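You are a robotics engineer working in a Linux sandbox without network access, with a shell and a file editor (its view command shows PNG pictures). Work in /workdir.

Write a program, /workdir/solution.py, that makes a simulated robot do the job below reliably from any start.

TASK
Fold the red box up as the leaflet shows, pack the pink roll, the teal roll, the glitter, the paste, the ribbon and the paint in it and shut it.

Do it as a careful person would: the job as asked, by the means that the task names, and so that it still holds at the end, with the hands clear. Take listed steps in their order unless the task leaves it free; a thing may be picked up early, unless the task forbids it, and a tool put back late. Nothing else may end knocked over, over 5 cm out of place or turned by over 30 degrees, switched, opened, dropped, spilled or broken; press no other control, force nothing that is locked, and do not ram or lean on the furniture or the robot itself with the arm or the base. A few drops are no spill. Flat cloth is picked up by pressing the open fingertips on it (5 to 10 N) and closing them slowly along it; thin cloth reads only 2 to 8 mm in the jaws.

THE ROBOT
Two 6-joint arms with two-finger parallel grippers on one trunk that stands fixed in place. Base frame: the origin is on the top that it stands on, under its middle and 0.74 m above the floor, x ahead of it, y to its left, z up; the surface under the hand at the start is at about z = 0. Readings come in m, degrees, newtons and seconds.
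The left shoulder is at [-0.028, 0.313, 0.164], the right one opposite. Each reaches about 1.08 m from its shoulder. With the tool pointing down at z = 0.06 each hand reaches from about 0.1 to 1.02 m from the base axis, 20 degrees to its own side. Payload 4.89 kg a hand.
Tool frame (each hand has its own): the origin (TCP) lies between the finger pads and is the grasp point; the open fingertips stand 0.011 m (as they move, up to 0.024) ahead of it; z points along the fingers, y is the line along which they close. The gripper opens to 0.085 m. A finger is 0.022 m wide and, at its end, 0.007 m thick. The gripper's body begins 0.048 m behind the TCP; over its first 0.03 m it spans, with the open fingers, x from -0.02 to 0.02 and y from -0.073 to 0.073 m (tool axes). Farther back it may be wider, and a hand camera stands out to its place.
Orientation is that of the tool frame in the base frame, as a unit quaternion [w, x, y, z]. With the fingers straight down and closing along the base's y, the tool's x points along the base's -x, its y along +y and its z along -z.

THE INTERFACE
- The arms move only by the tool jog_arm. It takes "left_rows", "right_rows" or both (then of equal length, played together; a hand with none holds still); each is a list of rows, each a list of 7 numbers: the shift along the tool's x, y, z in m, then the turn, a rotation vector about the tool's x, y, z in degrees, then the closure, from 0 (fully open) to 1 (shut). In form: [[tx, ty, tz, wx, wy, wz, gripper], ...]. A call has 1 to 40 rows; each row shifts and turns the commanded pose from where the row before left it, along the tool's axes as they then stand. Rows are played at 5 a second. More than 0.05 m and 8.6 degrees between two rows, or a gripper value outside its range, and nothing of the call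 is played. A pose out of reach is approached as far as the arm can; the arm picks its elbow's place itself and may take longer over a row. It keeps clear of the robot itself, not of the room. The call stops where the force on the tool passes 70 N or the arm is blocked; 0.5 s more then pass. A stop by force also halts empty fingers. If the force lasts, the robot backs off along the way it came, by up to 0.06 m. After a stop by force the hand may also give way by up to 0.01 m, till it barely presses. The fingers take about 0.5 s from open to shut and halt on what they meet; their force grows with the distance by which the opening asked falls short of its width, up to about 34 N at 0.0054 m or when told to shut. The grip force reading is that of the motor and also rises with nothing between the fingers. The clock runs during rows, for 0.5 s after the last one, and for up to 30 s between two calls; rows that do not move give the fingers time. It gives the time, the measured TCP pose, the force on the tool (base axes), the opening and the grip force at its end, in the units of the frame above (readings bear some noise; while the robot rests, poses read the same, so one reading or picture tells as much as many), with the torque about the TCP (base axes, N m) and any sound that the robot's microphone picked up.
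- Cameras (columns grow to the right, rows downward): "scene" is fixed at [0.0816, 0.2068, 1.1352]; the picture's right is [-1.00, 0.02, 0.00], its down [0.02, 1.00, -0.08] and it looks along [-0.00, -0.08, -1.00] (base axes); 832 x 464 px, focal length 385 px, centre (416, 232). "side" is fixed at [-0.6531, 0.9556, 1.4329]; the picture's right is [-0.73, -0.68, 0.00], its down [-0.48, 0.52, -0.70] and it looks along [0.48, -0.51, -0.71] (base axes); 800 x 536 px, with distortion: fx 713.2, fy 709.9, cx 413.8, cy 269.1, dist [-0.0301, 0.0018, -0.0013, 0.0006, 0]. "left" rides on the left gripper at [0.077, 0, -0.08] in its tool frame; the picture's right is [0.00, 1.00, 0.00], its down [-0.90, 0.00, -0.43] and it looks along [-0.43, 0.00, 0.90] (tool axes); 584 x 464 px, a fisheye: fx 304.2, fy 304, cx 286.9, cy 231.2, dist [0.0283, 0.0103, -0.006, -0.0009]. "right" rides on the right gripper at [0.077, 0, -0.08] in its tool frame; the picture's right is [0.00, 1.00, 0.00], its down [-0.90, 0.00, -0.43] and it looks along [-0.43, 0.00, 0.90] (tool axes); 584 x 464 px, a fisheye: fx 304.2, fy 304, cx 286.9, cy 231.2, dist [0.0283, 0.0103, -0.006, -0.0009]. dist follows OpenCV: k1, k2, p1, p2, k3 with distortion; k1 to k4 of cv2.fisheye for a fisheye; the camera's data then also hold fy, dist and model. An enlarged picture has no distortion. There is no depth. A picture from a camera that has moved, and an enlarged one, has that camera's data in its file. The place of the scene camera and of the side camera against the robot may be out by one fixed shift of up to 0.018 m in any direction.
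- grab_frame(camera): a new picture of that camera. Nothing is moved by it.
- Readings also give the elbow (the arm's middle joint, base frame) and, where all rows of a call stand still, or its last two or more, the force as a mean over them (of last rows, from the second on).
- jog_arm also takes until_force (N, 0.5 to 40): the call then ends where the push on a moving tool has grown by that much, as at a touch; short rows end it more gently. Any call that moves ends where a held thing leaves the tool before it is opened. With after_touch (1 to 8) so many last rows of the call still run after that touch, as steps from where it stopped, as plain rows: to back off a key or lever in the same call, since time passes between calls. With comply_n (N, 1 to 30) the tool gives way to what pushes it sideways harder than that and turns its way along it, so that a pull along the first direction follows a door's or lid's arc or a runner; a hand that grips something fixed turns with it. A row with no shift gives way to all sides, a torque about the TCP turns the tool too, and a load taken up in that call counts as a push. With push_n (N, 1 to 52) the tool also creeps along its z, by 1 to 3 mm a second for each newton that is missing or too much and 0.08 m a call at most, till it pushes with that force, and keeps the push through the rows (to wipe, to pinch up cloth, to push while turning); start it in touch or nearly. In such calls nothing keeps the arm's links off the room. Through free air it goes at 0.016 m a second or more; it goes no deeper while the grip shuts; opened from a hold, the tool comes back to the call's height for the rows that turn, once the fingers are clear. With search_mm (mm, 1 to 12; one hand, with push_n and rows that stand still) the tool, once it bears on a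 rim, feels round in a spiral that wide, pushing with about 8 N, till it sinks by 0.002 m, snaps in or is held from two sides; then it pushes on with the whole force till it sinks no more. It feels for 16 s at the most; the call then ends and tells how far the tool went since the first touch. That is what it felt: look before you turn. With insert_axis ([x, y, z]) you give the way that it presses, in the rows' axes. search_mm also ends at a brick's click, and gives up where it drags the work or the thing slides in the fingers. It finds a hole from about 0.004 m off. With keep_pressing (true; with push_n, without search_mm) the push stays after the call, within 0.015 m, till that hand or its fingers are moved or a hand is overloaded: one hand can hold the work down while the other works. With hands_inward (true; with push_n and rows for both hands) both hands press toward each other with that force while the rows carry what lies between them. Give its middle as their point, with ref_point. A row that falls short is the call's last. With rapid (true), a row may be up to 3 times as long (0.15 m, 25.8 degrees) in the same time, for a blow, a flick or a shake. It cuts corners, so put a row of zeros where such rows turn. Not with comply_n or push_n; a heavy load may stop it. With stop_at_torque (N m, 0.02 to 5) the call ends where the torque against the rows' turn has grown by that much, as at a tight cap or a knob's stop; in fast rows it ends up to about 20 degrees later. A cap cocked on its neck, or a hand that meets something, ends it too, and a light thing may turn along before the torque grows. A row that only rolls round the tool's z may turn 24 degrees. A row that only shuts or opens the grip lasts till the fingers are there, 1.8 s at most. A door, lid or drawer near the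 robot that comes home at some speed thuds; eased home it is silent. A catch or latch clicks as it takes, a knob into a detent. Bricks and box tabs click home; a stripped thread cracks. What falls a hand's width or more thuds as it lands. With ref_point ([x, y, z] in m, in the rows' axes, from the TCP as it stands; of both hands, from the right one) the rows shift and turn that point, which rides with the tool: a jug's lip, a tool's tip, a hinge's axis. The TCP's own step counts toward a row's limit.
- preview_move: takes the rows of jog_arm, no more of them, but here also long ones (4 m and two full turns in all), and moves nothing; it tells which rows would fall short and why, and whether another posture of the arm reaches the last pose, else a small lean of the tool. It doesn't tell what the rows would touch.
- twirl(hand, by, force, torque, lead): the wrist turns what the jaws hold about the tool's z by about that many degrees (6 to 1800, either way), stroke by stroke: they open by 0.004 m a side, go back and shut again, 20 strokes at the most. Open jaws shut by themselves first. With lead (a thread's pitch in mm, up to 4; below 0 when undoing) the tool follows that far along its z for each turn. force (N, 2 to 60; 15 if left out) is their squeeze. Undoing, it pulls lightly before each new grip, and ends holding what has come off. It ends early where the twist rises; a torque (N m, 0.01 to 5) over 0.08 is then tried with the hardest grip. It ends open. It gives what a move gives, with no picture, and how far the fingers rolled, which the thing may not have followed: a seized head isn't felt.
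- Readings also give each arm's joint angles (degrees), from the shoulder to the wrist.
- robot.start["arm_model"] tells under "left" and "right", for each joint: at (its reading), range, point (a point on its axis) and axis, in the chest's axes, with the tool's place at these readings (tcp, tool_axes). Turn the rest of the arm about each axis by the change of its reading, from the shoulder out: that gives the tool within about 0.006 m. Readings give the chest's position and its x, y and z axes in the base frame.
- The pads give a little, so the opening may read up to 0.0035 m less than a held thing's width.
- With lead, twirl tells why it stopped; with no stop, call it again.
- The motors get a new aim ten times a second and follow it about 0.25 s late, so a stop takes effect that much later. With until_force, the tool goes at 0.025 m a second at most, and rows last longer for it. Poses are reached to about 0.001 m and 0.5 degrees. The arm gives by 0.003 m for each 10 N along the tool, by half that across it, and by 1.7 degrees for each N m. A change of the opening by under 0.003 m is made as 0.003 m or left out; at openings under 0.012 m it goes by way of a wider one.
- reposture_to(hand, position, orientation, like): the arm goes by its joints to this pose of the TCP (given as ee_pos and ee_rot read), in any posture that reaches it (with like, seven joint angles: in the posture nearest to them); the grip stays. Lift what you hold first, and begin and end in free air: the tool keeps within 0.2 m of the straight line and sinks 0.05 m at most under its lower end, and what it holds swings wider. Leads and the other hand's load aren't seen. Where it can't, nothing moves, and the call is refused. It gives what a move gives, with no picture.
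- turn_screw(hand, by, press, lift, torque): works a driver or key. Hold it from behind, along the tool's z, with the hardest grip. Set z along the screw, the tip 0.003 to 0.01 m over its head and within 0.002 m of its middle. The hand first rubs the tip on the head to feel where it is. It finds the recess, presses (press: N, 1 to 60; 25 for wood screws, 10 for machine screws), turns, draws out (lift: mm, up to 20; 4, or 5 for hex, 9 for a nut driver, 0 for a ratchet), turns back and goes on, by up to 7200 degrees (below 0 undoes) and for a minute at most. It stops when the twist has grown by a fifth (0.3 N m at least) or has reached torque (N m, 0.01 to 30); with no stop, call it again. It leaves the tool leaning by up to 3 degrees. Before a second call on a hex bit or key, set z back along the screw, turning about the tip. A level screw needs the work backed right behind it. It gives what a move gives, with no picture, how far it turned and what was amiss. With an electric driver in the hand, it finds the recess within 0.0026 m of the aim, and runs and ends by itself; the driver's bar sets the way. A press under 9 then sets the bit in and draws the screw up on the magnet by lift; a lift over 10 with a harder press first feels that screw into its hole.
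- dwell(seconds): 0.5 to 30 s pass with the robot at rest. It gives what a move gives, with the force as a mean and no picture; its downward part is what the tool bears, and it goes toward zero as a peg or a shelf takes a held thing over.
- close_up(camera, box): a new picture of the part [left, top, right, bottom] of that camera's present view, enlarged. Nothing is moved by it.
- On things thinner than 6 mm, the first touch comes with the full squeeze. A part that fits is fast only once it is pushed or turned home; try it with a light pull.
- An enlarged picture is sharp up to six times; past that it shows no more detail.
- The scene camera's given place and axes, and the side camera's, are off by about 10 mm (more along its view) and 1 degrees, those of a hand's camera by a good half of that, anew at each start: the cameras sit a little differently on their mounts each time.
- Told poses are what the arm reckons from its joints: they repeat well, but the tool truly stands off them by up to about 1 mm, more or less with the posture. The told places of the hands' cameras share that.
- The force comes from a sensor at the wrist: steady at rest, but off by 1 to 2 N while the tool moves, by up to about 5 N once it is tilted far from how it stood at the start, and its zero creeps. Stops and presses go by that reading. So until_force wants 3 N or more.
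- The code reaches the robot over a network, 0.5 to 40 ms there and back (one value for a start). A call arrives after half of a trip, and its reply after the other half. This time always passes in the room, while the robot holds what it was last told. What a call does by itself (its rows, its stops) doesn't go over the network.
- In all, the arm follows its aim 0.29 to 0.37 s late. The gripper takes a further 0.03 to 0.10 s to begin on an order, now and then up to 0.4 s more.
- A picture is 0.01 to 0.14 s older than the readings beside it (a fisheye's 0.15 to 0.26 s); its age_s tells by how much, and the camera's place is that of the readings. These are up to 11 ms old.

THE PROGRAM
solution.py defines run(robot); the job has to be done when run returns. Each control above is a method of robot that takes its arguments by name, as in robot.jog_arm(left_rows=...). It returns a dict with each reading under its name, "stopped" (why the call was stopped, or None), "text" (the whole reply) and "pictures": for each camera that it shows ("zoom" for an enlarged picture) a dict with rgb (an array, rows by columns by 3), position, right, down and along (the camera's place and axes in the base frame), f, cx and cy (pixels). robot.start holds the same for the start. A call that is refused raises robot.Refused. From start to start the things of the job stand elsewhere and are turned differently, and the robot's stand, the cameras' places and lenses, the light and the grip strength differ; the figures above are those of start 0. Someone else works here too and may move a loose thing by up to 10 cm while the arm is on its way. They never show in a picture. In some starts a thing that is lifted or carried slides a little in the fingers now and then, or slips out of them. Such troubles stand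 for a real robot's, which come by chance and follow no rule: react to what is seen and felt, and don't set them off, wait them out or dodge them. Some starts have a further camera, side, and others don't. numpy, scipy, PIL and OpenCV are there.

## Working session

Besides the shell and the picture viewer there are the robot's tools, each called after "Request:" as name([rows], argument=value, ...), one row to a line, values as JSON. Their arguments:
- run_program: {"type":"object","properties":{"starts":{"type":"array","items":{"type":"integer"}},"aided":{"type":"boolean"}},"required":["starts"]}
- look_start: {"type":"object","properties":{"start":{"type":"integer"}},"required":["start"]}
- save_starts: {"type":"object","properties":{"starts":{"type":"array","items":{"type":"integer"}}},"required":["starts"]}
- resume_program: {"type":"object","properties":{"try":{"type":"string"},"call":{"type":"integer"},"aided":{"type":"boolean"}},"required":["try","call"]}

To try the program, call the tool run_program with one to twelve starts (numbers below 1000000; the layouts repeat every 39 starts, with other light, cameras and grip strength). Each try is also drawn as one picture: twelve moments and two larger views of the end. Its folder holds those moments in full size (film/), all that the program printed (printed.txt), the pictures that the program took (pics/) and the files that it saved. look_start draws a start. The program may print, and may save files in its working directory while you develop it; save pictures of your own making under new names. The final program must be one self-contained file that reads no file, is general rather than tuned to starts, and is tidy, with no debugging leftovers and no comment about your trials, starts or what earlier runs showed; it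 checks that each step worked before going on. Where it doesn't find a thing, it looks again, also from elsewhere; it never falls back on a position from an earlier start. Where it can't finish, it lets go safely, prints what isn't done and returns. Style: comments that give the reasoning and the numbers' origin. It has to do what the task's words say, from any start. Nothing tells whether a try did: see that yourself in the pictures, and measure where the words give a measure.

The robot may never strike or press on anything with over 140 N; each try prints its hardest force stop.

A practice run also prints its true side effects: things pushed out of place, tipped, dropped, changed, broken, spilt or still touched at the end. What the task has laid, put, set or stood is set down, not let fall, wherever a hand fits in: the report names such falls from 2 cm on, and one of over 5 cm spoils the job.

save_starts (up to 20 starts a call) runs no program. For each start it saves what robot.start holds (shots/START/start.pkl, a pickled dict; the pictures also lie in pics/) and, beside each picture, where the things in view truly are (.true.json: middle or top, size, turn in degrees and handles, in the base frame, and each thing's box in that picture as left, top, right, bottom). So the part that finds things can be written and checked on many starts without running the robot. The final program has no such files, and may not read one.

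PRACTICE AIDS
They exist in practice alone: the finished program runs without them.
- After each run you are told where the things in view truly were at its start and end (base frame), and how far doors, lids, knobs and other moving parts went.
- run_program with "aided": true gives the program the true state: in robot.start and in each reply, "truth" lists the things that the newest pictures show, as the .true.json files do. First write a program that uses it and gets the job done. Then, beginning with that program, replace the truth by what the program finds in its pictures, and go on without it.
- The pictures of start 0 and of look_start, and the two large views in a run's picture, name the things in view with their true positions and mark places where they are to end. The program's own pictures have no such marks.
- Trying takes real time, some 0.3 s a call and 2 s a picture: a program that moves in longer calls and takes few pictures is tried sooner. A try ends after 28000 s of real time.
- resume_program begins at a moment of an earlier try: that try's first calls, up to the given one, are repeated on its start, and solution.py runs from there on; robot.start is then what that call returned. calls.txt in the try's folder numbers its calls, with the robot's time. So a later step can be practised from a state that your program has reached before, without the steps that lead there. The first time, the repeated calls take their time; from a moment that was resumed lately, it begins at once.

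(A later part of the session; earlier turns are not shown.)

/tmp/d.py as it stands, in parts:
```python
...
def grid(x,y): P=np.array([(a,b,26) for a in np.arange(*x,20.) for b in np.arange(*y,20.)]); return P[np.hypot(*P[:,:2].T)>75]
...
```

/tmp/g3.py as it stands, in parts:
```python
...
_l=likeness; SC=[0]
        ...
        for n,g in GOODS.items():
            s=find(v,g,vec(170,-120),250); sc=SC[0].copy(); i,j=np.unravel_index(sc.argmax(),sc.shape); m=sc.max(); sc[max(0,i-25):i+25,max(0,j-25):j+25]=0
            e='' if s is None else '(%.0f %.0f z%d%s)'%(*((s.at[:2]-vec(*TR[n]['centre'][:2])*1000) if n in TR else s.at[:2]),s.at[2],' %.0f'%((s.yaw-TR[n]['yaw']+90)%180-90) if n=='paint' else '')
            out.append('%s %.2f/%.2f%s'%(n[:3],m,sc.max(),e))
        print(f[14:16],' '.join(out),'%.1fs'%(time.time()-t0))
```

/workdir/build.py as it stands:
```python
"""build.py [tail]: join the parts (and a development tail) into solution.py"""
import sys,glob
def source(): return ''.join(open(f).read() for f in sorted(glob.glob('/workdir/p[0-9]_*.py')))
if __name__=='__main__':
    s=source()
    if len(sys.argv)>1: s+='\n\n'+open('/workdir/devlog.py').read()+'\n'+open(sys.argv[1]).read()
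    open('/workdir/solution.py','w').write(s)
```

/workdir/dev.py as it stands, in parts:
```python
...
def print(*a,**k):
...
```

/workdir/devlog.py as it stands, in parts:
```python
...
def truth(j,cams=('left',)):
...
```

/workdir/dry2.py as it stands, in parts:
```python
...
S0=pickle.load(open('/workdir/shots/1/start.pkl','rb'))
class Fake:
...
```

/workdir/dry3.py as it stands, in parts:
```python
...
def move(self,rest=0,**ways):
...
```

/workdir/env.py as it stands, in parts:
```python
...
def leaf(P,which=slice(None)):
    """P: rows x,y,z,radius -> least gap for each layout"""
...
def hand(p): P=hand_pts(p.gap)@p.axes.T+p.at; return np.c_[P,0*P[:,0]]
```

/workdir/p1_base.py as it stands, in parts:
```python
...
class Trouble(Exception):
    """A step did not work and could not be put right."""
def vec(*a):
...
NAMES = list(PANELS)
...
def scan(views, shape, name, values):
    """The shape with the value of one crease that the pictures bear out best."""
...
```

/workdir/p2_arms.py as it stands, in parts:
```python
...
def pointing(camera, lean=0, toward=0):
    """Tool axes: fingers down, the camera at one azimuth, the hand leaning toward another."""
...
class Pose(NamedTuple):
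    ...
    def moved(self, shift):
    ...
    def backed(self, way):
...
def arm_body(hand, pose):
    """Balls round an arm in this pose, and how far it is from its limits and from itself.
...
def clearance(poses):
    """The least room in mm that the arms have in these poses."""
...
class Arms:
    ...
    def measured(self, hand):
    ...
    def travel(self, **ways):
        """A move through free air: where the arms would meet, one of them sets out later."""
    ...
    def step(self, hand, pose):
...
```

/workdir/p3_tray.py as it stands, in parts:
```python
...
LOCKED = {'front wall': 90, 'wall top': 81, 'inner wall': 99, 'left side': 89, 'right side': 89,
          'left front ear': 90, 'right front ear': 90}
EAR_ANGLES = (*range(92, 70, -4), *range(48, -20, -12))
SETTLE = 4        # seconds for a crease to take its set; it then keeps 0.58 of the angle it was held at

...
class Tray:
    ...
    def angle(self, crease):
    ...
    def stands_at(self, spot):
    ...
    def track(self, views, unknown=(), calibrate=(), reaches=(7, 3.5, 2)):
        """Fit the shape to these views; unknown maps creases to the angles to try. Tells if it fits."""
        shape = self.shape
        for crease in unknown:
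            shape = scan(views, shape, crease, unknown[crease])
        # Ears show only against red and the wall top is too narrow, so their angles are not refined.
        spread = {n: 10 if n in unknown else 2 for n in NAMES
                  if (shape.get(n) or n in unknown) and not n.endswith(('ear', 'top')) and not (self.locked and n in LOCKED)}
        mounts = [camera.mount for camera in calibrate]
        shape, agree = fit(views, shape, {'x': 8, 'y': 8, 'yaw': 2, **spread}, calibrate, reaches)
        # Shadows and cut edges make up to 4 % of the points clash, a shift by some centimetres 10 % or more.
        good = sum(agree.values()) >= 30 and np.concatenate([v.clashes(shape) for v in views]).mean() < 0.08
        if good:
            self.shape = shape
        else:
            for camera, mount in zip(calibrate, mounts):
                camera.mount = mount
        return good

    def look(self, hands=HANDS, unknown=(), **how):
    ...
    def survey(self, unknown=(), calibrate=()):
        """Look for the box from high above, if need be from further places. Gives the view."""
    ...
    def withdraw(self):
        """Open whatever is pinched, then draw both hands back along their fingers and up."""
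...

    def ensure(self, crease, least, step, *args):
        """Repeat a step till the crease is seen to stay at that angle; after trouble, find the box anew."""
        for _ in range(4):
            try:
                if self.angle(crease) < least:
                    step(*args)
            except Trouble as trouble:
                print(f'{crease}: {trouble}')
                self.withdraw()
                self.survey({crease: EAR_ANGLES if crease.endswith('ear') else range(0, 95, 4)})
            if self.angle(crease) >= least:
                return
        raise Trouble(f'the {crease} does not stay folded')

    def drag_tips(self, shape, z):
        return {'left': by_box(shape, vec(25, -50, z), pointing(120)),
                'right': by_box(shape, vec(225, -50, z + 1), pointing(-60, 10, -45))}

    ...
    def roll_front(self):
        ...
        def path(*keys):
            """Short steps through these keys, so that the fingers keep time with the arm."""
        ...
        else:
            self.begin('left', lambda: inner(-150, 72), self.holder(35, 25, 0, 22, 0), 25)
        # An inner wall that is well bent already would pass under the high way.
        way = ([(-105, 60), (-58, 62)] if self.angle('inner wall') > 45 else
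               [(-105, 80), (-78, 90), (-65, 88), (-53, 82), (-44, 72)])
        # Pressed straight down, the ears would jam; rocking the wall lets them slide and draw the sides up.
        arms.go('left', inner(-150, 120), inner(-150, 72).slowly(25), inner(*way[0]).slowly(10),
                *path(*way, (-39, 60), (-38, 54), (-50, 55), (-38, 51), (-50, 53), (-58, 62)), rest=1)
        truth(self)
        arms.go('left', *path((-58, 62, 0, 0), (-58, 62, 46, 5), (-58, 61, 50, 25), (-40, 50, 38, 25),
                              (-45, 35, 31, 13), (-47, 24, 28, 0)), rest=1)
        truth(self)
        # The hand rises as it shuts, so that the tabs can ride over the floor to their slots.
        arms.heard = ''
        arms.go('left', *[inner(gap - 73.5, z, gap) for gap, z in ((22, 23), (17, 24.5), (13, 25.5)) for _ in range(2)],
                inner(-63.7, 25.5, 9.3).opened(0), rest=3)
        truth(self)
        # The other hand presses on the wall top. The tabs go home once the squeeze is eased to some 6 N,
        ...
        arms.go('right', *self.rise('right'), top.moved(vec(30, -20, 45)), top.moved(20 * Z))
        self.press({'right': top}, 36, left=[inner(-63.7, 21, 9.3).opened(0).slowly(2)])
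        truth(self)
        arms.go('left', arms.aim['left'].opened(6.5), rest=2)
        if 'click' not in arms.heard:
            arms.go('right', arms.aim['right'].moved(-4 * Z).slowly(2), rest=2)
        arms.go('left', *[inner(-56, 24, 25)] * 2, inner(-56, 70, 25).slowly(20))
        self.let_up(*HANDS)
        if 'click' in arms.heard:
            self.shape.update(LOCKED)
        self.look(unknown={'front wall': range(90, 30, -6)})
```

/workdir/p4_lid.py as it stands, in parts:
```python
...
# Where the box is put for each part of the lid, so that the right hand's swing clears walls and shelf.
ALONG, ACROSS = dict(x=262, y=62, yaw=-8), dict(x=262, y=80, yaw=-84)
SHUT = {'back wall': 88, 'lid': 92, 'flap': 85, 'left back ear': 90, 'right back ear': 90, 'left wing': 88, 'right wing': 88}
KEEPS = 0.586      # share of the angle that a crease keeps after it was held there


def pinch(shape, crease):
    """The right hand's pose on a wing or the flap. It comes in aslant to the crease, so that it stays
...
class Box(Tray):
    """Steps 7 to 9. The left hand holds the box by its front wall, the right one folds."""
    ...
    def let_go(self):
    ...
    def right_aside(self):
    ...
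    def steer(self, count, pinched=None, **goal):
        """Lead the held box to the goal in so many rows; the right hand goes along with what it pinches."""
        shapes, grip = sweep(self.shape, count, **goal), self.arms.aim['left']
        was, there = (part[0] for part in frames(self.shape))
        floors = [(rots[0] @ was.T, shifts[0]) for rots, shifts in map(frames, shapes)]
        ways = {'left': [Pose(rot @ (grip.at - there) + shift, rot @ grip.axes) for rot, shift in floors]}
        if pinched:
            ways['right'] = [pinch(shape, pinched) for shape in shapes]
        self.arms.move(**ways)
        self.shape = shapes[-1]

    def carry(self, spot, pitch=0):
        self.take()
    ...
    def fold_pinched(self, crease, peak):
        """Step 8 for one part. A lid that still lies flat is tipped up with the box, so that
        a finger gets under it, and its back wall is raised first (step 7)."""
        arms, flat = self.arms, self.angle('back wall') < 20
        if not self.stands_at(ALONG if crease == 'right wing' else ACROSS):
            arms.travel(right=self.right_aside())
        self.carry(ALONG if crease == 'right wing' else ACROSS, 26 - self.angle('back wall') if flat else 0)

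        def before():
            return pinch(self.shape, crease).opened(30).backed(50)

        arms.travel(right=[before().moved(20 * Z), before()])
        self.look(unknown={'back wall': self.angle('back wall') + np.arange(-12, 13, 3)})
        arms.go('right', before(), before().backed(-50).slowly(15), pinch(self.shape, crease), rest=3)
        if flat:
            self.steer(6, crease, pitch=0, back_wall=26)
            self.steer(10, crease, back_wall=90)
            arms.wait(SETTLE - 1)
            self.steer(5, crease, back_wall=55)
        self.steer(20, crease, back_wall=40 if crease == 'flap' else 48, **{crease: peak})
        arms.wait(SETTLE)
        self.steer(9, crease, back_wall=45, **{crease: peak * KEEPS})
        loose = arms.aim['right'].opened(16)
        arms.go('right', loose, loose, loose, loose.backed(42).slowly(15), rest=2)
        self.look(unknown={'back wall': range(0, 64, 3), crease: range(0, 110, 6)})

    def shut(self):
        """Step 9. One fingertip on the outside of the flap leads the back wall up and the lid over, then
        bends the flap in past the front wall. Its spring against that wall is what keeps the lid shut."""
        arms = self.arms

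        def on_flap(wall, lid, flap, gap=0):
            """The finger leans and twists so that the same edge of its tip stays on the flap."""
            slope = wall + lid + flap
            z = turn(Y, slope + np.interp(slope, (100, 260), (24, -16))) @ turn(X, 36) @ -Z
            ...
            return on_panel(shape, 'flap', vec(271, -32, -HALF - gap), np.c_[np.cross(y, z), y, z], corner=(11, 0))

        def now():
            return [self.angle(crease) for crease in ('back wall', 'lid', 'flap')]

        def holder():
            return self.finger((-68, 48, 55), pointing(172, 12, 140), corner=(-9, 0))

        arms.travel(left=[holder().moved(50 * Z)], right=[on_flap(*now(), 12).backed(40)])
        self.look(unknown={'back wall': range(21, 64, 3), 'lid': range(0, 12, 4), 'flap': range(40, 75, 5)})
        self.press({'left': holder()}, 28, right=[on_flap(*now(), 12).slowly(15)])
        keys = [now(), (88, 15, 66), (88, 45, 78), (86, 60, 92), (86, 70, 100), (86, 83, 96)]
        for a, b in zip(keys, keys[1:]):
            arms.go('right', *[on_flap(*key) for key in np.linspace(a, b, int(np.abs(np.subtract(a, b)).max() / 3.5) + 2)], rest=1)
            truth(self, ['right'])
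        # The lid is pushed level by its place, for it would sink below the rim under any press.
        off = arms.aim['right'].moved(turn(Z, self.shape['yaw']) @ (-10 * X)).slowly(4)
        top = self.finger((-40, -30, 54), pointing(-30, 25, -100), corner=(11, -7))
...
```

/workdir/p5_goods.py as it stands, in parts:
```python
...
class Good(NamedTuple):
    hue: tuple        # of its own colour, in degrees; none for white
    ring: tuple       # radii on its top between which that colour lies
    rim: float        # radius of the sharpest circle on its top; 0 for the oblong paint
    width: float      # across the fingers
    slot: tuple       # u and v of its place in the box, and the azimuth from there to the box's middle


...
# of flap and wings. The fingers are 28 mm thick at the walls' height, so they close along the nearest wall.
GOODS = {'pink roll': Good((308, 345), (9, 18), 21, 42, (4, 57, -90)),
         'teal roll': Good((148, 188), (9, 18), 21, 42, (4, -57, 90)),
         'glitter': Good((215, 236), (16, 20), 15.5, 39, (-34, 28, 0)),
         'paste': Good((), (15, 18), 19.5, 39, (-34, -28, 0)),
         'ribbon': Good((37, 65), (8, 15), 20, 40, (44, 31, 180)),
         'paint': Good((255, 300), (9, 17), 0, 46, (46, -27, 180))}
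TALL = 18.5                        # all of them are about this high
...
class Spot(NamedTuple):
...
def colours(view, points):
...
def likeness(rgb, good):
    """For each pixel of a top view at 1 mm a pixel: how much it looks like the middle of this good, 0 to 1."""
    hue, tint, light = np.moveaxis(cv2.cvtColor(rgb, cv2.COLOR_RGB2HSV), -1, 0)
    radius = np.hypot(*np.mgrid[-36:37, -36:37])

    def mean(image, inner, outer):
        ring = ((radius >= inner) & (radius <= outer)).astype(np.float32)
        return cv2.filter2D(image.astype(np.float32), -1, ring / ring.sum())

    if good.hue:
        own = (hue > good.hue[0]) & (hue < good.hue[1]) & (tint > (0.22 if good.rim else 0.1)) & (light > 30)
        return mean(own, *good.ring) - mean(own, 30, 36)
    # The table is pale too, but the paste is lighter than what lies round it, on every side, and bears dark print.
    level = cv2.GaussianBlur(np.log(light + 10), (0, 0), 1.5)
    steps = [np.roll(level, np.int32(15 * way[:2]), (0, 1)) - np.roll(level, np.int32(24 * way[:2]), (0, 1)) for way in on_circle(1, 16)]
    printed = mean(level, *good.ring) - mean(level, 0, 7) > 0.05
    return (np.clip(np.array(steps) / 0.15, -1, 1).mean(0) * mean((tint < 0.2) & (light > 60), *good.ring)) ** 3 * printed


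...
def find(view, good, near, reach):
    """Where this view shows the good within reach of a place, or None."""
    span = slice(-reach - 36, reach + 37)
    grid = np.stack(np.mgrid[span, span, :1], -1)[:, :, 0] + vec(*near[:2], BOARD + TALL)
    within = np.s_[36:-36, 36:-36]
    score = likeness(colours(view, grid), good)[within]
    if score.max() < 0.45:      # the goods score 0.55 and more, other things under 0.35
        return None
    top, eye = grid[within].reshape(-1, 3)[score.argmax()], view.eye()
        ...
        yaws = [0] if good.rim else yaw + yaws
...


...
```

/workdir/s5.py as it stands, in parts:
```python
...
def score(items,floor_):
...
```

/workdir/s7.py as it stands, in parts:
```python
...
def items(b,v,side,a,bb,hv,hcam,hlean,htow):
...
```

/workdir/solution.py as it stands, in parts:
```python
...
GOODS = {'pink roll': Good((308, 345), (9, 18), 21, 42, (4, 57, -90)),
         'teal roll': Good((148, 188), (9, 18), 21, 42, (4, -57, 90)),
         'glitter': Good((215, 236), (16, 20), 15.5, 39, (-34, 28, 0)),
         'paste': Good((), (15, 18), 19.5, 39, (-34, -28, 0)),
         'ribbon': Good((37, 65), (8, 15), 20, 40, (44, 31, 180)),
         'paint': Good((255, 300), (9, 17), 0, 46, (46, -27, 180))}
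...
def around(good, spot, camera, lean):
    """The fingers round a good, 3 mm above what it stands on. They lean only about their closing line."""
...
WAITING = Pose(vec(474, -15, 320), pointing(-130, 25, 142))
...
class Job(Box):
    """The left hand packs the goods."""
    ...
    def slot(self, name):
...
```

```bash
cd /workdir && python3 - <<'E'
import re
s=open('p5_goods.py').read()
s=s.replace("""    ring: tuple       # radii on its top between which that colour lies
""","""    ring: tuple       # radii on its top between which that colour lies
    bare: tuple       # and between which it doesn't
""")
s=s.replace("Good((308, 345), (9, 18), 21","Good((308, 345), (9, 18), (30, 36), 21").replace("Good((148, 188), (9, 18), 21","Good((148, 188), (9, 18), (30, 36), 21")
s=s.replace("Good((215, 236), (16, 20), 15.5","Good((215, 236), (17, 19), (0, 12), 15.5").replace("Good((), (15, 18), 19.5","Good((), (15, 18), (0, 7), 19.5")
s=s.replace("Good((37, 65), (8, 15), 20","Good((37, 65), (8, 15), (30, 36), 20").replace("Good((255, 300), (9, 17), 0","Good((255, 300), (9, 17), (30, 36), 0")
s=s.replace("""        return mean(own, *good.ring) - mean(own, 30, 36)""","""        return mean(cv2.dilate(np.uint8(own), None), *good.ring) - 2 * mean(own, *good.bare)""")
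s=s.replace("mean(level, 0, 7) > 0.05","mean(level, *good.bare) > 0.05")
open('p5_goods.py','w').write(s)
E
sed -i 's/sc\[max(0,i-25):i+25,max(0,j-25):j+25\]=0/sc[max(0,i-25):i+25,max(0,j-25):j+25]=0; ii,jj=np.unravel_index(sc.argmax(),sc.shape)/; s/%(n\[:3\],m,sc.max(),e))/%(n[:3],m,sc.max(),e+("@%d,%d"%(ii-286+170,jj-286-120) if sc.max()>.4 else "")))/' /tmp/g3.py; python3 /tmp/g3.py
```

```text
0/ pin 1.00/0.24(9 0 z8) tea 0.00/0.00 gli 0.65/0.35(2 8 z8) pas 0.02/0.02 rib 0.50/0.10(7 1 z8) pai 0.24/0.24 0.7s
0/ pin 1.00/0.22(7 -2 z8) tea 0.45/0.24 gli 1.00/0.35(6 -1 z8) pas 1.00/0.65(6 0 z8)@-101,-291 rib 0.89/0.18(4 -0 z8) pai 0.78/0.37(5 1 z8 0) 0.7s
0/ pin 0.17/0.14 tea 0.00/0.00 gli 0.95/0.36(4 -2 z8) pas 0.08/0.05 rib 0.93/0.03(3 -2 z8) pai 0.96/0.37(4 0 z8 0) 0.6s
10 pin 1.00/0.23(-2 1 z8) tea 0.00/0.00 gli 0.58/0.23(-3 8 z8) pas 0.02/0.01 rib 0.18/0.05 pai 0.19/0.18 0.8s
10 pin 1.00/0.18(-0 -0 z8) tea 1.00/0.09(-2 0 z8) gli 1.00/0.24(-0 -0 z8) pas 1.00/0.26(-2 -2 z8) rib 0.91/0.27(0 -2 z8) pai 0.97/0.27(-1 -2 z8 -1) 0.9s
10 pin 1.00/0.19(-0 0 z7) tea 0.00/0.00 gli 1.00/0.33(-0 0 z7) pas 0.66/0.15(-2 -2 z7) rib 0.94/0.03(0 -2 z7) pai 0.96/0.26(-1 -2 z7 -1) 0.9s
11 pin 1.00/0.27(4 -2 z8) tea 0.00/0.00 gli 0.52/0.51(3 3 z8)@-95,7 pas 0.02/0.00 rib 0.00/0.00 pai 0.21/0.19 0.9s
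11 pin 1.00/0.18(4 -4 z8) tea 0.94/0.13(4 -4 z8) gli 1.00/0.34(3 -3 z8) pas 1.00/0.20(3 -2 z8) rib 0.88/0.28(2 -4 z8) pai 0.95/0.28(2 -3 z8 0) 1.0s
11 pin 0.96/0.17(4 -6 z8) tea 0.00/0.00 gli 1.00/0.46(2 -4 z8)@-116,-169 pas 0.45/0.24 rib 0.95/0.04(1 -6 z8) pai 0.97/0.22(1 -4 z8 -1) 0.9s
12 pin 1.00/0.31(-2 -1 z8) tea 0.00/0.00 gli 0.40/0.23 pas 0.03/0.01 rib 0.00/0.00 pai 0.21/0.19 0.9s
12 pin 1.00/0.18(2 2 z8) tea 0.76/0.19(2 0 z8) gli 1.00/0.21(4 2 z8) pas 1.00/0.22(2 -1 z8) rib 0.91/0.28(5 0 z8) pai 0.97/0.26(4 -1 z8 0) 0.9s
12 pin 0.47/0.21(2 2 z8) tea 0.00/0.00 gli 1.00/0.36(4 0 z8) pas 0.10/0.07 rib 0.94/0.03(5 0 z8) pai 0.96/0.21(4 -2 z8 0) 0.9s
2/ pin 0.87/0.28(-10 15 z8) tea 0.00/0.00 gli 0.63/0.43(-6 10 z8)@-116,32 pas 0.02/0.02 rib 0.93/0.01(-4 3 z8) pai 0.24/0.22 0.8s
2/ pin 1.00/0.21(-5 4 z8) tea 0.41/0.23 gli 1.00/0.35(-4 5 z8) pas 1.00/0.20(-4 4 z8) rib 0.92/0.21(-4 4 z8) pai 0.94/0.33(-4 3 z8 -1) 0.9s
2/ pin 0.28/0.19 tea 0.00/0.00 gli 0.85/0.41(-4 4 z8)@86,-157 pas 0.88/0.14(-4 4 z8) rib 0.93/0.13(-2 5 z8) pai 0.94/0.29(-4 4 z8 0) 1.0s
3/ pin 1.00/0.35(6 4 z8) tea 0.00/0.00 gli 0.74/0.43(5 8 z8)@-15,21 pas 0.01/0.01 rib 0.62/0.05(2 4 z8) pai 0.30/0.22 1.0s
3/ pin 1.00/0.23(4 -2 z8) tea 0.46/0.24(4 0 z8) gli 1.00/0.40(1 -2 z8)@-116,42 pas 1.00/0.24(2 1 z8) rib 0.85/0.18(-2 -2 z8) pai 0.59/0.27(-2 2 z8 0) 1.0s
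3/ pin 0.32/0.22 tea 0.00/0.00 gli 0.84/0.37(0 -2 z8) pas 0.25/0.21 rib 0.95/0.01(-4 -3 z8) pai 0.95/0.33(-2 2 z8 0) 1.1s
4/ pin 1.00/0.30(4 -6 z8) tea 0.00/0.00 gli 0.53/0.28(4 -2 z8) pas 0.01/0.01 rib 0.39/0.10 pai 0.26/0.21 0.9s
4/ pin 1.00/0.17(5 -6 z8) tea 0.99/0.10(6 -6 z8) gli 1.00/0.24(5 -5 z8) pas 1.00/0.26(6 -6 z8) rib 0.96/0.28(6 -5 z8) pai 0.93/0.30(6 -6 z8 0) 1.1s
4/ pin 1.00/0.19(4 -6 z8) tea 0.00/0.00 gli 1.00/0.31(4 -6 z8) pas 0.15/0.13 rib 0.93/0.03(4 -6 z8) pai 0.94/0.25(4 -6 z8 0) 1.0s
5/ pin 1.00/0.31(2 -11 z8) tea 0.00/0.00 gli 0.50/0.33(0 -5 z8) pas 0.02/0.01 rib 0.16/0.05 pai 0.25/0.22 1.1s
5/ pin 1.00/0.18(2 -10 z8) tea 0.93/0.15(2 -10 z8) gli 1.00/0.24(1 -9 z8) pas 1.00/0.08(2 -9 z8) rib 0.89/0.27(2 -8 z8) pai 0.77/0.35(2 -9 z8 0) 1.1s
5/ pin 1.00/0.18(-1 -10 z8) tea 0.00/0.00 gli 0.95/0.32(-0 -9 z8) pas 0.21/0.15 rib 0.94/0.07(-0 -9 z8) pai 0.96/0.35(0 -9 z8 0) 1.0s
6/ pin 1.00/0.27(3 -2 z8) tea 0.00/0.00 gli 0.58/0.32(0 2 z8) pas 0.01/0.01 rib 0.33/0.09 pai 0.22/0.19 0.7s
6/ pin 1.00/0.16(0 -4 z8) tea 0.84/0.16(2 -2 z8) gli 1.00/0.20(-0 -3 z8) pas 1.00/0.31(0 -2 z8) rib 0.93/0.28(-1 -2 z8) pai 0.95/0.27(-0 -2 z8 0) 0.6s
6/ pin 0.98/0.16(-1 -4 z8) tea 0.00/0.00 gli 1.00/0.30(-2 -3 z8) pas 0.17/0.12 rib 0.96/0.04(-3 -2 z8) pai 0.96/0.27(-2 -2 z8 0) 0.7s
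7/ pin 0.75/0.41(0 -12 z8)@12,-11 tea 0.00/0.00 gli 0.33/0.31 pas 0.02/0.01 rib 0.00/0.00 pai 0.22/0.19 0.7s
7/ pin 1.00/0.18(0 -10 z8) tea 1.00/0.02(2 -10 z8) gli 1.00/0.20(2 -9 z8) pas 1.00/0.14(2 -11 z8) rib 0.91/0.25(4 -8 z8) pai 0.97/0.24(4 -10 z8 1) 0.6s
7/ pin 1.00/0.19(-1 -9 z8) tea 0.00/0.00 gli 1.00/0.32(0 -8 z8) pas 0.18/0.17 rib 0.97/0.03(2 -8 z8) pai 0.97/0.28(2 -10 z8 0) 0.7s
8/ pin 1.00/0.25(9 8 z8) tea 0.00/0.00 gli 0.75/0.45(6 11 z8)@-78,22 pas 0.01/0.01 rib 0.92/0.00(4 9 z8) pai 0.26/0.21 0.8s
8/ pin 1.00/0.17(6 2 z8) tea 0.37/0.22 gli 0.93/0.23(3 2 z8) pas 1.00/0.12(2 6 z8) rib 0.93/0.20(-0 2 z8) pai 0.94/0.30(0 6 z8 0) 0.9s
8/ pin 0.18/0.11 tea 0.00/0.00 gli 0.99/0.35(3 1 z8) pas 0.22/0.15 rib 0.95/0.00(-1 1 z8) pai 0.96/0.23(-1 6 z8 0) 0.9s
9/ pin 1.00/0.30(7 -4 z8) tea 0.00/0.00 gli 0.48/0.47(6 2 z8)@-92,15 pas 0.04/0.02 rib 0.00/0.00 pai 0.19/0.18 0.8s
9/ pin 1.00/0.18(7 -3 z8) tea 1.00/0.09(7 -2 z8) gli 1.00/0.50(6 -2 z8)@-116,94 pas 1.00/0.35(7 -4 z8) rib 0.92/0.27(8 -2 z8) pai 0.95/0.29(8 -4 z8 0) 0.7s
9/ pin 0.87/0.19(6 -4 z8) tea 0.00/0.00 gli 1.00/0.41(6 -3 z8)@-89,108 pas 0.15/0.09 rib 0.97/0.06(7 -3 z8) pai 0.95/0.22(7 -4 z8 1) 0.8s
```

```bash
cd /workdir && grep -h "fold_pinched" runs/045_start35/log.txt runs/043_start35/log.txt | cut -c1-170 | head -30; cat > /tmp/l.py <<'E'
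import sys,os; sys.path.insert(0,'/workdir'); os.chdir('/workdir')
from dry3 import *
j=Job(Fake(S0)); j.shape={**T,**ALONG}
for n,g in GOODS.items():
  for way,lean in((0,0),(180,0),(0,11),(0,21),(180,-11),(180,-21)):
    out=[]
    for up in(0,45,90,130):
        p=around(g,j.slot(n),j.shape['yaw']+g.slot[2]+way,lean).moved(up*Z)
        b,sp=arm_body('left',p); H=env.hand(p); A=np.vstack([b[b[:,3]>41],H]); d=[env.leaf(A[i:i+1]).min() for i in range(len(A))]; i=np.argmin(d)
        out.append('%3d/%3d %s'%(clearance({'left':p,'right':WAITING}),d[i],A[i].round().astype(int)))
    print('%-10s'%n,way,lean,*out)
E
python3 /tmp/l.py
```

```text
#198 376s fold_pinched:903 l(-66.4 2.7 19.7) F(0.4 0.6 -0.3) w9.6 | r(268.2 -2.3 143.2) F(1.3 1.3 2.2) w29.9  
  #200 LOOK fold_pinched:904 ok 93 0.06 262.2 82.6 -83.9 [262 82 -84] Ls=89[89] Rs=89[89] Rb=80 Lb=80 Rf=90 Lf=90[90] F=90[90] T=81[78] I=99[102] B=36 Lid=0[3] Fl=0[-4] R
#201 380s fold_pinched:905 l(-67.8 0.8 19.7) F(0.8 0.2 -0.5) w9.6 | r(239.7 -39.9 124.9) F(0.6 1.3 2.1) w3.2  
#202 385s fold_pinched:911 l(-67.8 0.6 19.7) F(0.7 -0.8 -0.1) w9.6 | r(193.9 -39.3 135.6) F(0.2 1.3 2.5) w3.2  
#203 389s fold_pinched:912 l(-67.7 0.7 19.8) F(1.0 -0.5 -0.3) w9.6 | r(194.1 -39.2 135.5) F(0.1 1.2 2.3) w3.2  
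#204 392s fold_pinched:913 l(-67.5 0.8 19.8) F(0.8 0.2 0.1) w9.6 | r(195.7 -39.3 155.6) F(-0.0 0.7 0.7) w3.2  
#205 394s fold_pinched:915 l(-67.7 0.9 19.8) F(0.5 0.3 -0.3) w9.6 | r(190.1 -8.1 182.7) F(0.9 -0.6 1.2) w15.9  
  #207 LOOK fold_pinched:916 ok 94 0.00 262.5 82.7 -83.8 [262 82 -84] Ls=89[89] Rs=89[89] Rb=80 Lb=80 Rf=90[90] Lf=90[90] F=90[90] T=81[78] I=99[102] B=39 Lid=0[6] Fl=66[
#172 310s fold_pinched:902 l(-76.7 -0.2 18.6) F(1.1 0.1 -0.5) w9.6 | r(225.2 -146.4 147.9) F(1.9 -0.4 1.9) w29.9  
  #174 LOOK fold_pinched:903 ok 88 0.04 265.2 52.0 -3.7 [255 55 -4] Ls=89[89] Rs=89[89] Rb=80 Lb=80[82] Rf=90 Lf=90[90] F=87[90] T=81[79] I=99[101] B=-3
#175 313s fold_pinched:904 l(-80.1 3.0 18.6) F(0.7 0.2 -0.5) w9.6 | r(196.2 -110.6 125.6) F(2.7 -1.1 2.0) w2.9  
#176 315s fold_pinched:906 l(-72.2 3.5 20.3) F(-2.8 0.1 -0.5) w9.6 | r(209.5 -110.6 68.4) F(4.2 -1.5 1.7) w3.2  
#177 318s fold_pinched:907 l(-71.8 2.8 19.4) F(-1.6 1.0 -2.3) w9.6 | r(72.6 -110.4 155.6) F(2.9 -0.9 1.6) w3.5  
#178 321s fold_pinched:908 l(-71.7 2.8 19.5) F(-1.3 0.4 -1.9) w9.6 | r(72.7 -110.5 155.7) F(2.2 -0.7 2.4) w3.2  
#179 323s fold_pinched:909 l(-71.6 2.8 19.7) F(-0.8 -0.1 -1.4) w9.6 | r(159.0 -110.7 127.3) F(1.4 -0.8 1.7) w3.2  
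#180 328s fold_pinched:910 l(-71.6 2.6 19.7) F(-0.3 0.1 -1.0) w9.6 | r(163.3 -58.0 125.0) F(0.9 -0.2 1.2) w3.2  
#181 332s fold_pinched:911 l(-71.6 2.6 19.8) F(-0.7 0.3 -1.2) w9.6 | r(163.3 -57.9 124.8) F(1.0 -0.0 1.2) w3.2  
#182 335s fold_pinched:912 l(-71.4 2.5 19.8) F(0.2 -1.0 -1.0) w9.6 | r(160.0 -83.4 130.3) F(0.6 0.5 -0.3) w2.9  
#183 337s fold_pinched:914 l(-71.4 2.6 19.8) F(0.2 -0.5 -0.9) w9.6 | r(159.9 -84.8 171.9) F(-0.2 0.6 -0.7) w15.9  
  #185 LOOK fold_pinched:915 ok 115 0.01 264.4 54.0 -3.6 [263 54 -4] Ls=85[89] Rs=87[89] Rb=80 Lb=80 Rf=90[90] Lf=90[90] F=88[90] T=81[78] I=99[102] B=38 Rw=84[85]
#186 344s fold_pinched:896 l(-70.5 0.7 19.8) F(0.0 -0.3 -1.1) w9.6 | r(204.6 -302.6 127.9) F(0.2 0.6 -0.5) w29.9  
#188 353s fold_pinched:902 l(-70.2 1.0 19.7) F(0.2 -0.1 0.0) w9.3 | r(219.9 146.1 118.6) F(1.8 1.0 1.3) w29.9  
  #190 LOOK fold_pinched:903 ok 153 0.04 261.9 86.4 -83.9 [262 82 -84] Ls=89[89] Rs=87[89] Rb=80 Lb=80[84] Rf=90[90] Lf=90[90] F=95[90] T=81[78] I=99[102] B=37 Rw=83
#191 357s fold_pinched:904 l(-64.0 0.6 19.8) F(-0.4 -0.7 0.2) w9.3 | r(194.1 110.5 93.1) F(2.4 1.1 1.8) w3.2  
#192 362s fold_pinched:910 l(-64.4 0.6 20.3) F(-0.7 -1.6 0.9) w9.6 | r(163.3 58.5 124.8) F(0.3 2.2 -1.1) w3.2  
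#193 366s fold_pinched:911 l(-64.6 0.9 20.1) F(-1.0 -0.8 1.1) w9.6 | r(163.3 58.5 124.7) F(0.4 2.3 -1.0) w3.2  
#194 369s fold_pinched:912 l(-64.6 0.9 19.6) F(-0.9 0.4 -0.3) w9.6 | r(159.1 83.2 129.9) F(0.7 -1.1 -0.9) w2.9  
#195 371s fold_pinched:914 l(-64.2 0.8 19.6) F(0.3 0.5 -0.3) w9.6 | r(159.1 84.7 171.7) F(-0.7 -0.2 -1.3) w15.9  
  #197 LOOK fold_pinched:915 ok 170 0.00 260.1 83.9 -84.0 [262 82 -84] Ls=86[89] Rs=89[89] Rb=80 Lb=80 Rf=90 Lf=90[90] F=91[90] T=81[78] I=99[102] B=36 Fl=0[-4] Rw=83 Lw=
#198 378s fold_pinched:902 l(-66.5 2.7 19.6) F(0.1 0.2 0.1) w9.6 | r(268.3 -2.3 144.6) F(1.2 0.9 2.1) w29.9  
pink roll  0 0  37/ 65 [273 297 270  43]  52/ 83 [273 297 315  43]  52/ 85 [300 151 198   0]  52/ 90 [300 151 238   0]
pink roll  180 0  37/ 23 [307 211  96   0]  52/ 24 [307 211 141   0]  52/ 32 [307 211 186   0]  52/ 44 [307 211 226   0]
pink roll  0 11  39/ 42 [287 247 277  43]  52/ 60 [287 247 322  43]  52/ 78 [287 247 367  43]  52/ 94 [287 247 407  43]
pink roll  0 21  39/ 30 [298 200 279  43]  52/ 46 [298 200 324  43]  52/ 63 [298 200 369  43]  52/100 [298 200 409  43]
pink roll  180 -11  39/ 41 [305 193 115   0]  52/ 42 [305 193 160   0]  52/ 49 [305 193 205   0]  52/ 59 [305 193 245   0]
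pink roll  180 -21  39/ 30 [298 200 279  43]  52/ 46 [298 200 324  43]  52/ 63 [298 200 369  43]  52/ 75 [302 175 259   0]
teal roll  0 0  37/ 34 [300 179 270  43]  52/ 47 [300 179 315  43]  52/ 62 [300 179 360  43]  42/ 98 [300 179 400  43]
teal roll  180 0  37/ 34 [300 179 270  43]  52/ 47 [300 179 315  43]  52/ 62 [300 179 360  43]  42/ 98 [300 179 400  43]
teal roll  0 11  39/ 26 [291 231 256  43]  52/ 44 [291 231 301  43]  52/ 62 [291 231 346  43]  52/ 78 [291 231 386  43]
teal roll  0 21  39/ 39 [281 275 238  43]  52/ 57 [281 275 283  43]  52/ 75 [281 275 328  43]  52/ 91 [281 275 368  43]
teal roll  180 -11  39/ 26 [291 231 256  43]  52/ 44 [291 231 301  43]  52/ 62 [291 231 346  43]  52/ 78 [291 231 386  43]
teal roll  180 -21  39/ 39 [281 275 238  43]  52/ 57 [281 275 283  43]  52/ 75 [281 275 328  43]  52/ 91 [281 275 368  43]
glitter    0 0  38/ 75 [254 273 270  43]  52/ 91 [261 160 143   0]  52/ 99 [261 160 188   0]  52/108 [260 155 210   0]
glitter    180 0  38/ 75 [254 273 270  43]  52/ 91 [261 160 143   0]  52/ 99 [261 160 188   0]  52/108 [260 155 210   0]
glitter    0 11  39/ 46 [291 266 284  43]  44/ 64 [291 266 329  43]  44/ 82 [291 266 374  43]  44/ 97 [277 158 225   0]
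glitter    0 21  36/ 13 [329 258 289  43]  36/ 31 [329 258 334  43]  36/ 66 [329 258 379  43]  36/ 88 [290 156 219   0]
glitter    180 -11  39/ 46 [291 266 284  43]  52/ 64 [291 266 329  43]  52/ 82 [291 266 374  43]  52/ 97 [277 158 225   0]
glitter    180 -21  40/ 13 [329 258 289  43]  51/ 31 [329 258 334  43]  42/ 66 [329 258 379  43]  37/ 88 [290 156 219   0]
paste      0 0  38/ 53 [268 213 270  43]  52/ 70 [268 213 315  43]  52/ 88 [268 213 360  43]  52/103 [268 213 400  43]
paste      180 0  38/ 53 [268 213 270  43]  52/ 70 [268 213 315  43]  52/ 88 [268 213 360  43]  52/103 [268 213 400  43]
paste      0 11  39/ 25 [304 208 283  43]  52/ 41 [304 208 328  43]  52/ 63 [304 208 373  43]  48/102 [304 208 413  43]
paste      0 21  40/ -4 [340 201 288  43]  45/ 23 [340 201 333  43]  36/ 67 [340 201 378  43]  29/105 [340 201 418  43]
paste      180 -11  39/ 25 [304 208 283  43]  52/ 41 [304 208 328  43]  52/ 63 [304 208 373  43]  48/102 [304 208 413  43]
paste      180 -21  40/ -4 [340 201 288  43]  45/ 23 [340 201 333  43]  36/ 67 [340 201 378  43]  29/105 [340 201 418  43]
ribbon     0 0  37/ 23 [312 266 270  43]  52/ 41 [312 266 315  43]  52/ 59 [312 266 360  43]  49/ 70 [338 153 228   0]
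ribbon     180 0  37/ 23 [312 266 270  43]  40/ 41 [312 266 315  43]  40/ 59 [312 266 360  43]  40/ 70 [338 153 228   0]
ribbon     0 11  39/ 49 [275 272 251  43]  52/ 67 [275 272 296  43]  52/ 73 [322 155 192   0]  52/ 74 [322 155 232   0]
ribbon     0 21  40/ 65 [246 274 226  43]  52/ 75 [306 157 148   0]  52/ 76 [306 157 193   0]  52/ 80 [306 157 233   0]
ribbon     180 -11  39/ 49 [275 272 251  43]  46/ 67 [275 272 296  43]  46/ 73 [322 155 192   0]  46/ 74 [322 155 232   0]
ribbon     180 -21  40/ 65 [246 274 226  43]  51/ 75 [306 157 148   0]  51/ 76 [306 157 193   0]  51/ 80 [306 157 233   0]
paint      0 0  36/  0 [327 207 269  43]  52/ 16 [327 207 314  43]  52/ 48 [327 207 359  43]  39/ 87 [327 207 399  43]
paint      180 0  36/  0 [327 207 269  43]  52/ 16 [327 207 314  43]  52/ 48 [327 207 359  43]  39/ 87 [327 207 399  43]
paint      0 11  38/ 25 [290 211 251  43]  52/ 42 [290 211 296  43]  52/ 59 [290 211 341  43]  52/ 75 [290 211 381  43]
paint      0 21  39/ 44 [261 212 228  43]  52/ 60 [261 212 273  43]  52/ 77 [261 212 318  43]  52/ 93 [261 212 358  43]
paint      180 -11  38/ 25 [290 211 251  43]  52/ 42 [290 211 296  43]  52/ 59 [290 211 341  43]  52/ 75 [290 211 381  43]
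paint      180 -21  39/ 44 [261 212 228  43]  52/ 60 [261 212 273  43]  52/ 77 [261 212 318  43]  52/ 93 [261 212 358  43]
```

```bash
cd /workdir && python3 - <<'E'
s=open('p3_tray.py').read()
old=s[s.index("    def ensure(self"):s.index("    def drag_tips")]
new='''    def ensure(self, done, step, unknown=(), tries=4):
        """Repeat a step till it is seen to be done; after trouble, let go and find the box anew."""
        lost = False
        for _ in range(tries):
            try:
                if lost:
                    self.withdraw()
                    self.survey(unknown)
                lost = False
                if not done():
                    step()
                if done():
                    return
            except Trouble as trouble:
                print('trying again:', trouble)
                lost = True
        raise Trouble(f'it did not work in {tries} tries')

'''
s=s.replace(old,new)
s=s.replace("""        shape = self.shape
        for crease in unknown:
            shape = scan(views, shape, crease, unknown[crease])
        # Ears show only against red and the wall top is too narrow, so their angles are not refined.
        spread = {n: 10 if n in unknown else 2 for n in NAMES
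                  if (shape.get(n) or n in unknown) and not n.endswith(('ear', 'top')) and not (self.locked and n in LOCKED)}
""","""        shape, free = self.shape, [n for n in NAMES if not (self.locked and n in LOCKED)]
        for crease in unknown:
            if crease in free:
                shape = scan(views, shape, crease, unknown[crease])
        # Ears show only against red and the wall top is too narrow, so their angles are not refined.
        spread = {n: 10 if n in unknown else 2 for n in free
                  if (shape.get(n) or n in unknown) and not n.endswith(('ear', 'top'))}
""")
s=s.replace("""        self.arms.move(**ways)

    def ensure""","""        self.arms.move(**ways)
        self.shape['pitch'] = 0

    def ensure""")
s=s.replace("""        if 'click' in arms.heard:
            self.shape.update(LOCKED)
        self.look(unknown={'front wall': range(90, 30, -6)})
""","""        # Only the tabs keep the front wall upright; without them it springs back to about 52 degrees.
        self.shape.update(LOCKED if 'click' in arms.heard else {'front wall': 52, 'wall top': 22})
        self.look(unknown={'front wall': range(90, 30, -6)} if 'click' in arms.heard else FRONT_ANGLES)
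        self.locked = 'click' in arms.heard and self.angle('front wall') > 80
        if self.locked:
            self.shape.update(LOCKED)
""")
s=s.replace("""SETTLE = 4 ""","""FRONT_ANGLES = {'front wall': range(0, 96, 4), 'inner wall': range(0, 104, 8), 'wall top': range(0, 90, 10)}
SETTLE = 4 """)
s=s.replace("        truth(self)\n","")
open('p3_tray.py','w').write(s)

s=open('p4_lid.py').read()
s=s.replace("""ALONG, ACROSS = dict(x=262, y=62, yaw=-8), dict(x=262, y=80, yaw=-84)
""","""ALONG, ACROSS = dict(x=262, y=62, yaw=-8), dict(x=262, y=80, yaw=-84)
# And where it is packed and shut: here the left wrist stays clear of the leaflet.
COUNTER = dict(x=255, y=47, yaw=-8)
""")
s=s.replace("""pinch(self.shape, crease), rest=3)
        if flat:""","""pinch(self.shape, crease), rest=3)
        if not 1.5 < arms.measured('right').gap < 5:
            raise Trouble(f'the {crease} is not in the fingers')
        if flat:""")
s=s.replace("""    def shut(self):""","""    def to_counter(self):
        if not self.stands_at(COUNTER):
            self.arms.travel(right=self.right_aside())
            self.carry(COUNTER)
        self.let_go()

    def shut(self):""")
s=s.replace("""        arms.travel(left=[holder().moved(50 * Z)], right=[on_flap(*now(), 12).backed(40)])
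""","""        self.to_counter()
        arms.travel(left=[holder().moved(50 * Z)], right=[*self.right_aside(), on_flap(*now(), 12).backed(40)])
""")
open('p4_lid.py','w').write(s)

s=open('p5_goods.py').read()
s=s.replace("""    score = likeness(colours(view, grid), good)[within]
    if score.max() < 0.45:      # the goods score 0.55 and more, other things under 0.35
""","""    score = (likeness(colours(view, grid), good) * (grid[..., 0] > -30))[within]      # the table ends at x = -50
    if score.max() < 0.6:      # goods in full view score 0.85 and more, other things under 0.45
""")
open('p5_goods.py','w').write(s)
E
cat > /tmp/c.py <<'E'
import sys,os; sys.path.insert(0,'/workdir'); os.chdir('/workdir')
from dry3 import *
g=Box.shut.__globals__; g['truth']=lambda *a:None
Arms.wait=lambda s,t:None
for x,y in((262,62),(255,47),(262,47)):
  g['COUNTER'].update(x=x,y=y); print(x,y)
  for cam in(172,-8):
    r=Fake(S0); j=J[0]=Job(r); j.shape=dict(T,**g['COUNTER'],**{'back wall':35,'lid':5,'flap':56,'left wing':84,'right wing':84})
    j.arms.aim={'left':Pose(vec(x,y,140)-77*pointing(cam)[:,0],pointing(cam),70),'right':WAITING}
    j.shut()
E
python3 /tmp/c.py
```

```text
262 62
shut                   955 rows 37 guard  22 |  22 r shelf  @23 | l 48/wall top@3 r 25/flap@34
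shut                   957 rows  6 guard  33 |  33 l joint  @5 | r 11/flap@2 l 0/inner wall@5
shut                   960 rows 15 guard  29 |  29 r wallR  @14 | r -1/flap@1
shut                   960 rows 10 guard  18 |  18 r wallR  @6 | r 89/inner wall@9
shut                   960 rows  6 guard  28 |  24 r wallR  @0 | r 56/inner wall@5
shut                   960 rows  4 guard  33 |  29 arms     @0 | r 31/inner wall@3
shut                   960 rows  5 guard  25 |  30 arms     @0 | r 2/wall top@4
shut                   965 rows 22 guard  24 |  25 arms     @8 | r 0/inner wall@21
shut                   969 rows  3 guard  36 |  33 arms     @2 | l 5/inner wall@0 r 2/wall top@0
survey                 569 rows 12 guard   9 |   7 r wallR  @2 | l 68/left side@0 r 62/lid@0
shut                   955 rows 37 guard  22 |  22 r shelf  @23 | l 48/wall top@21 r 25/flap@34
shut                   957 rows  6 guard  33 |  33 l joint  @5 | r 11/flap@2 l 0/inner wall@5
shut                   960 rows 15 guard  29 |  29 r wallR  @14 | r -1/flap@1
shut                   960 rows 10 guard  18 |  18 r wallR  @6 | r 89/inner wall@9
shut                   960 rows  6 guard  28 |  24 r wallR  @0 | r 56/inner wall@5
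shut                   960 rows  4 guard  33 |  29 arms     @0 | r 31/inner wall@3
shut                   960 rows  5 guard  25 |  30 arms     @0 | r 2/wall top@4
shut                   965 rows 22 guard  24 |  25 arms     @8 | r 0/inner wall@21
shut                   969 rows  3 guard  36 |  33 arms     @2 | l 5/inner wall@0 r 2/wall top@0
survey                 569 rows 12 guard   9 |   7 r wallR  @2 | l 68/left side@0 r 62/lid@0
255 47
shut                   955 rows 37 guard  23 |  23 r shelf  @24 | l 48/wall top@3 r 25/flap@34
shut                   957 rows  6 guard  41 |  41 l joint  @5 | r 11/flap@2 l 0/inner wall@5
shut                   960 rows 15 guard  20 |  20 r wallR  @14 | r -1/flap@1
shut                   960 rows 10 guard   5 |   5 r wallR  @6 | r 89/inner wall@9
shut                   960 rows  6 guard  13 |   9 r wallR  @0 | r 56/inner wall@5
shut                   960 rows  4 guard  39 |  29 arms     @0 | r 31/inner wall@3
shut                   960 rows  5 guard  25 |  30 arms     @0 | r 2/wall top@4
shut                   965 rows 22 guard  24 |  24 r post   @2 | r 0/inner wall@21
shut                   969 rows  3 guard  31 |  31 r wallR  @2 | l 5/inner wall@0 r 2/wall top@0
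survey                 569 rows 12 guard   1 |   1 r wallR  @1 | l 68/left side@0 r 62/lid@0
shut                   955 rows 37 guard  23 |  23 r shelf  @24 | l 48/wall top@21 r 25/flap@34
shut                   957 rows  6 guard  41 |  41 l joint  @5 | r 11/flap@2 l 0/inner wall@5
shut                   960 rows 15 guard  20 |  20 r wallR  @14 | r -1/flap@1
shut                   960 rows 10 guard   5 |   5 r wallR  @6 | r 89/inner wall@9
shut                   960 rows  6 guard  13 |   9 r wallR  @0 | r 56/inner wall@5
shut                   960 rows  4 guard  39 |  29 arms     @0 | r 31/inner wall@3
shut                   960 rows  5 guard  25 |  30 arms     @0 | r 2/wall top@4
shut                   965 rows 22 guard  24 |  24 r post   @2 | r 0/inner wall@21
shut                   969 rows  3 guard  31 |  31 r wallR  @2 | l 5/inner wall@0 r 2/wall top@0
survey                 569 rows 12 guard   1 |   1 r wallR  @1 | l 68/left side@0 r 62/lid@0
262 47
shut                   955 rows 37 guard  22 |  22 r shelf  @23 | l 48/wall top@3 r 25/flap@34
shut                   957 rows  6 guard  42 |  42 l joint  @5 | r 11/flap@2 l 0/inner wall@5
shut                   960 rows 15 guard  24 |  24 r wallR  @14 | r -1/flap@1
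shut                   960 rows 10 guard   8 |   8 r wallR  @6 | r 89/inner wall@9
shut                   960 rows  6 guard  16 |  12 r wallR  @0 | r 56/inner wall@5
shut                   960 rows  4 guard  39 |  29 arms     @0 | r 31/inner wall@3
shut                   960 rows  5 guard  25 |  30 arms     @0 | r 2/wall top@4
shut                   965 rows 22 guard  24 |  25 arms     @8 | r 0/inner wall@21
shut                   969 rows  3 guard  34 |  33 arms     @2 | l 5/inner wall@0 r 2/wall top@0
survey                 569 rows 12 guard   3 |   3 r wallR  @1 | l 68/left side@0 r 62/lid@0
shut                   955 rows 37 guard  22 |  22 r shelf  @23 | l 48/wall top@21 r 25/flap@34
shut                   957 rows  6 guard  42 |  42 l joint  @5 | r 11/flap@2 l 0/inner wall@5
shut                   960 rows 15 guard  24 |  24 r wallR  @14 | r -1/flap@1
shut                   960 rows 10 guard   8 |   8 r wallR  @6 | r 89/inner wall@9
shut                   960 rows  6 guard  16 |  12 r wallR  @0 | r 56/inner wall@5
shut                   960 rows  4 guard  39 |  29 arms     @0 | r 31/inner wall@3
shut                   960 rows  5 guard  25 |  30 arms     @0 | r 2/wall top@4
shut                   965 rows 22 guard  24 |  25 arms     @8 | r 0/inner wall@21
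shut                   969 rows  3 guard  34 |  33 arms     @2 | l 5/inner wall@0 r 2/wall top@0
survey                 569 rows 12 guard   3 |   3 r wallR  @1 | l 68/left side@0 r 62/lid@0
```

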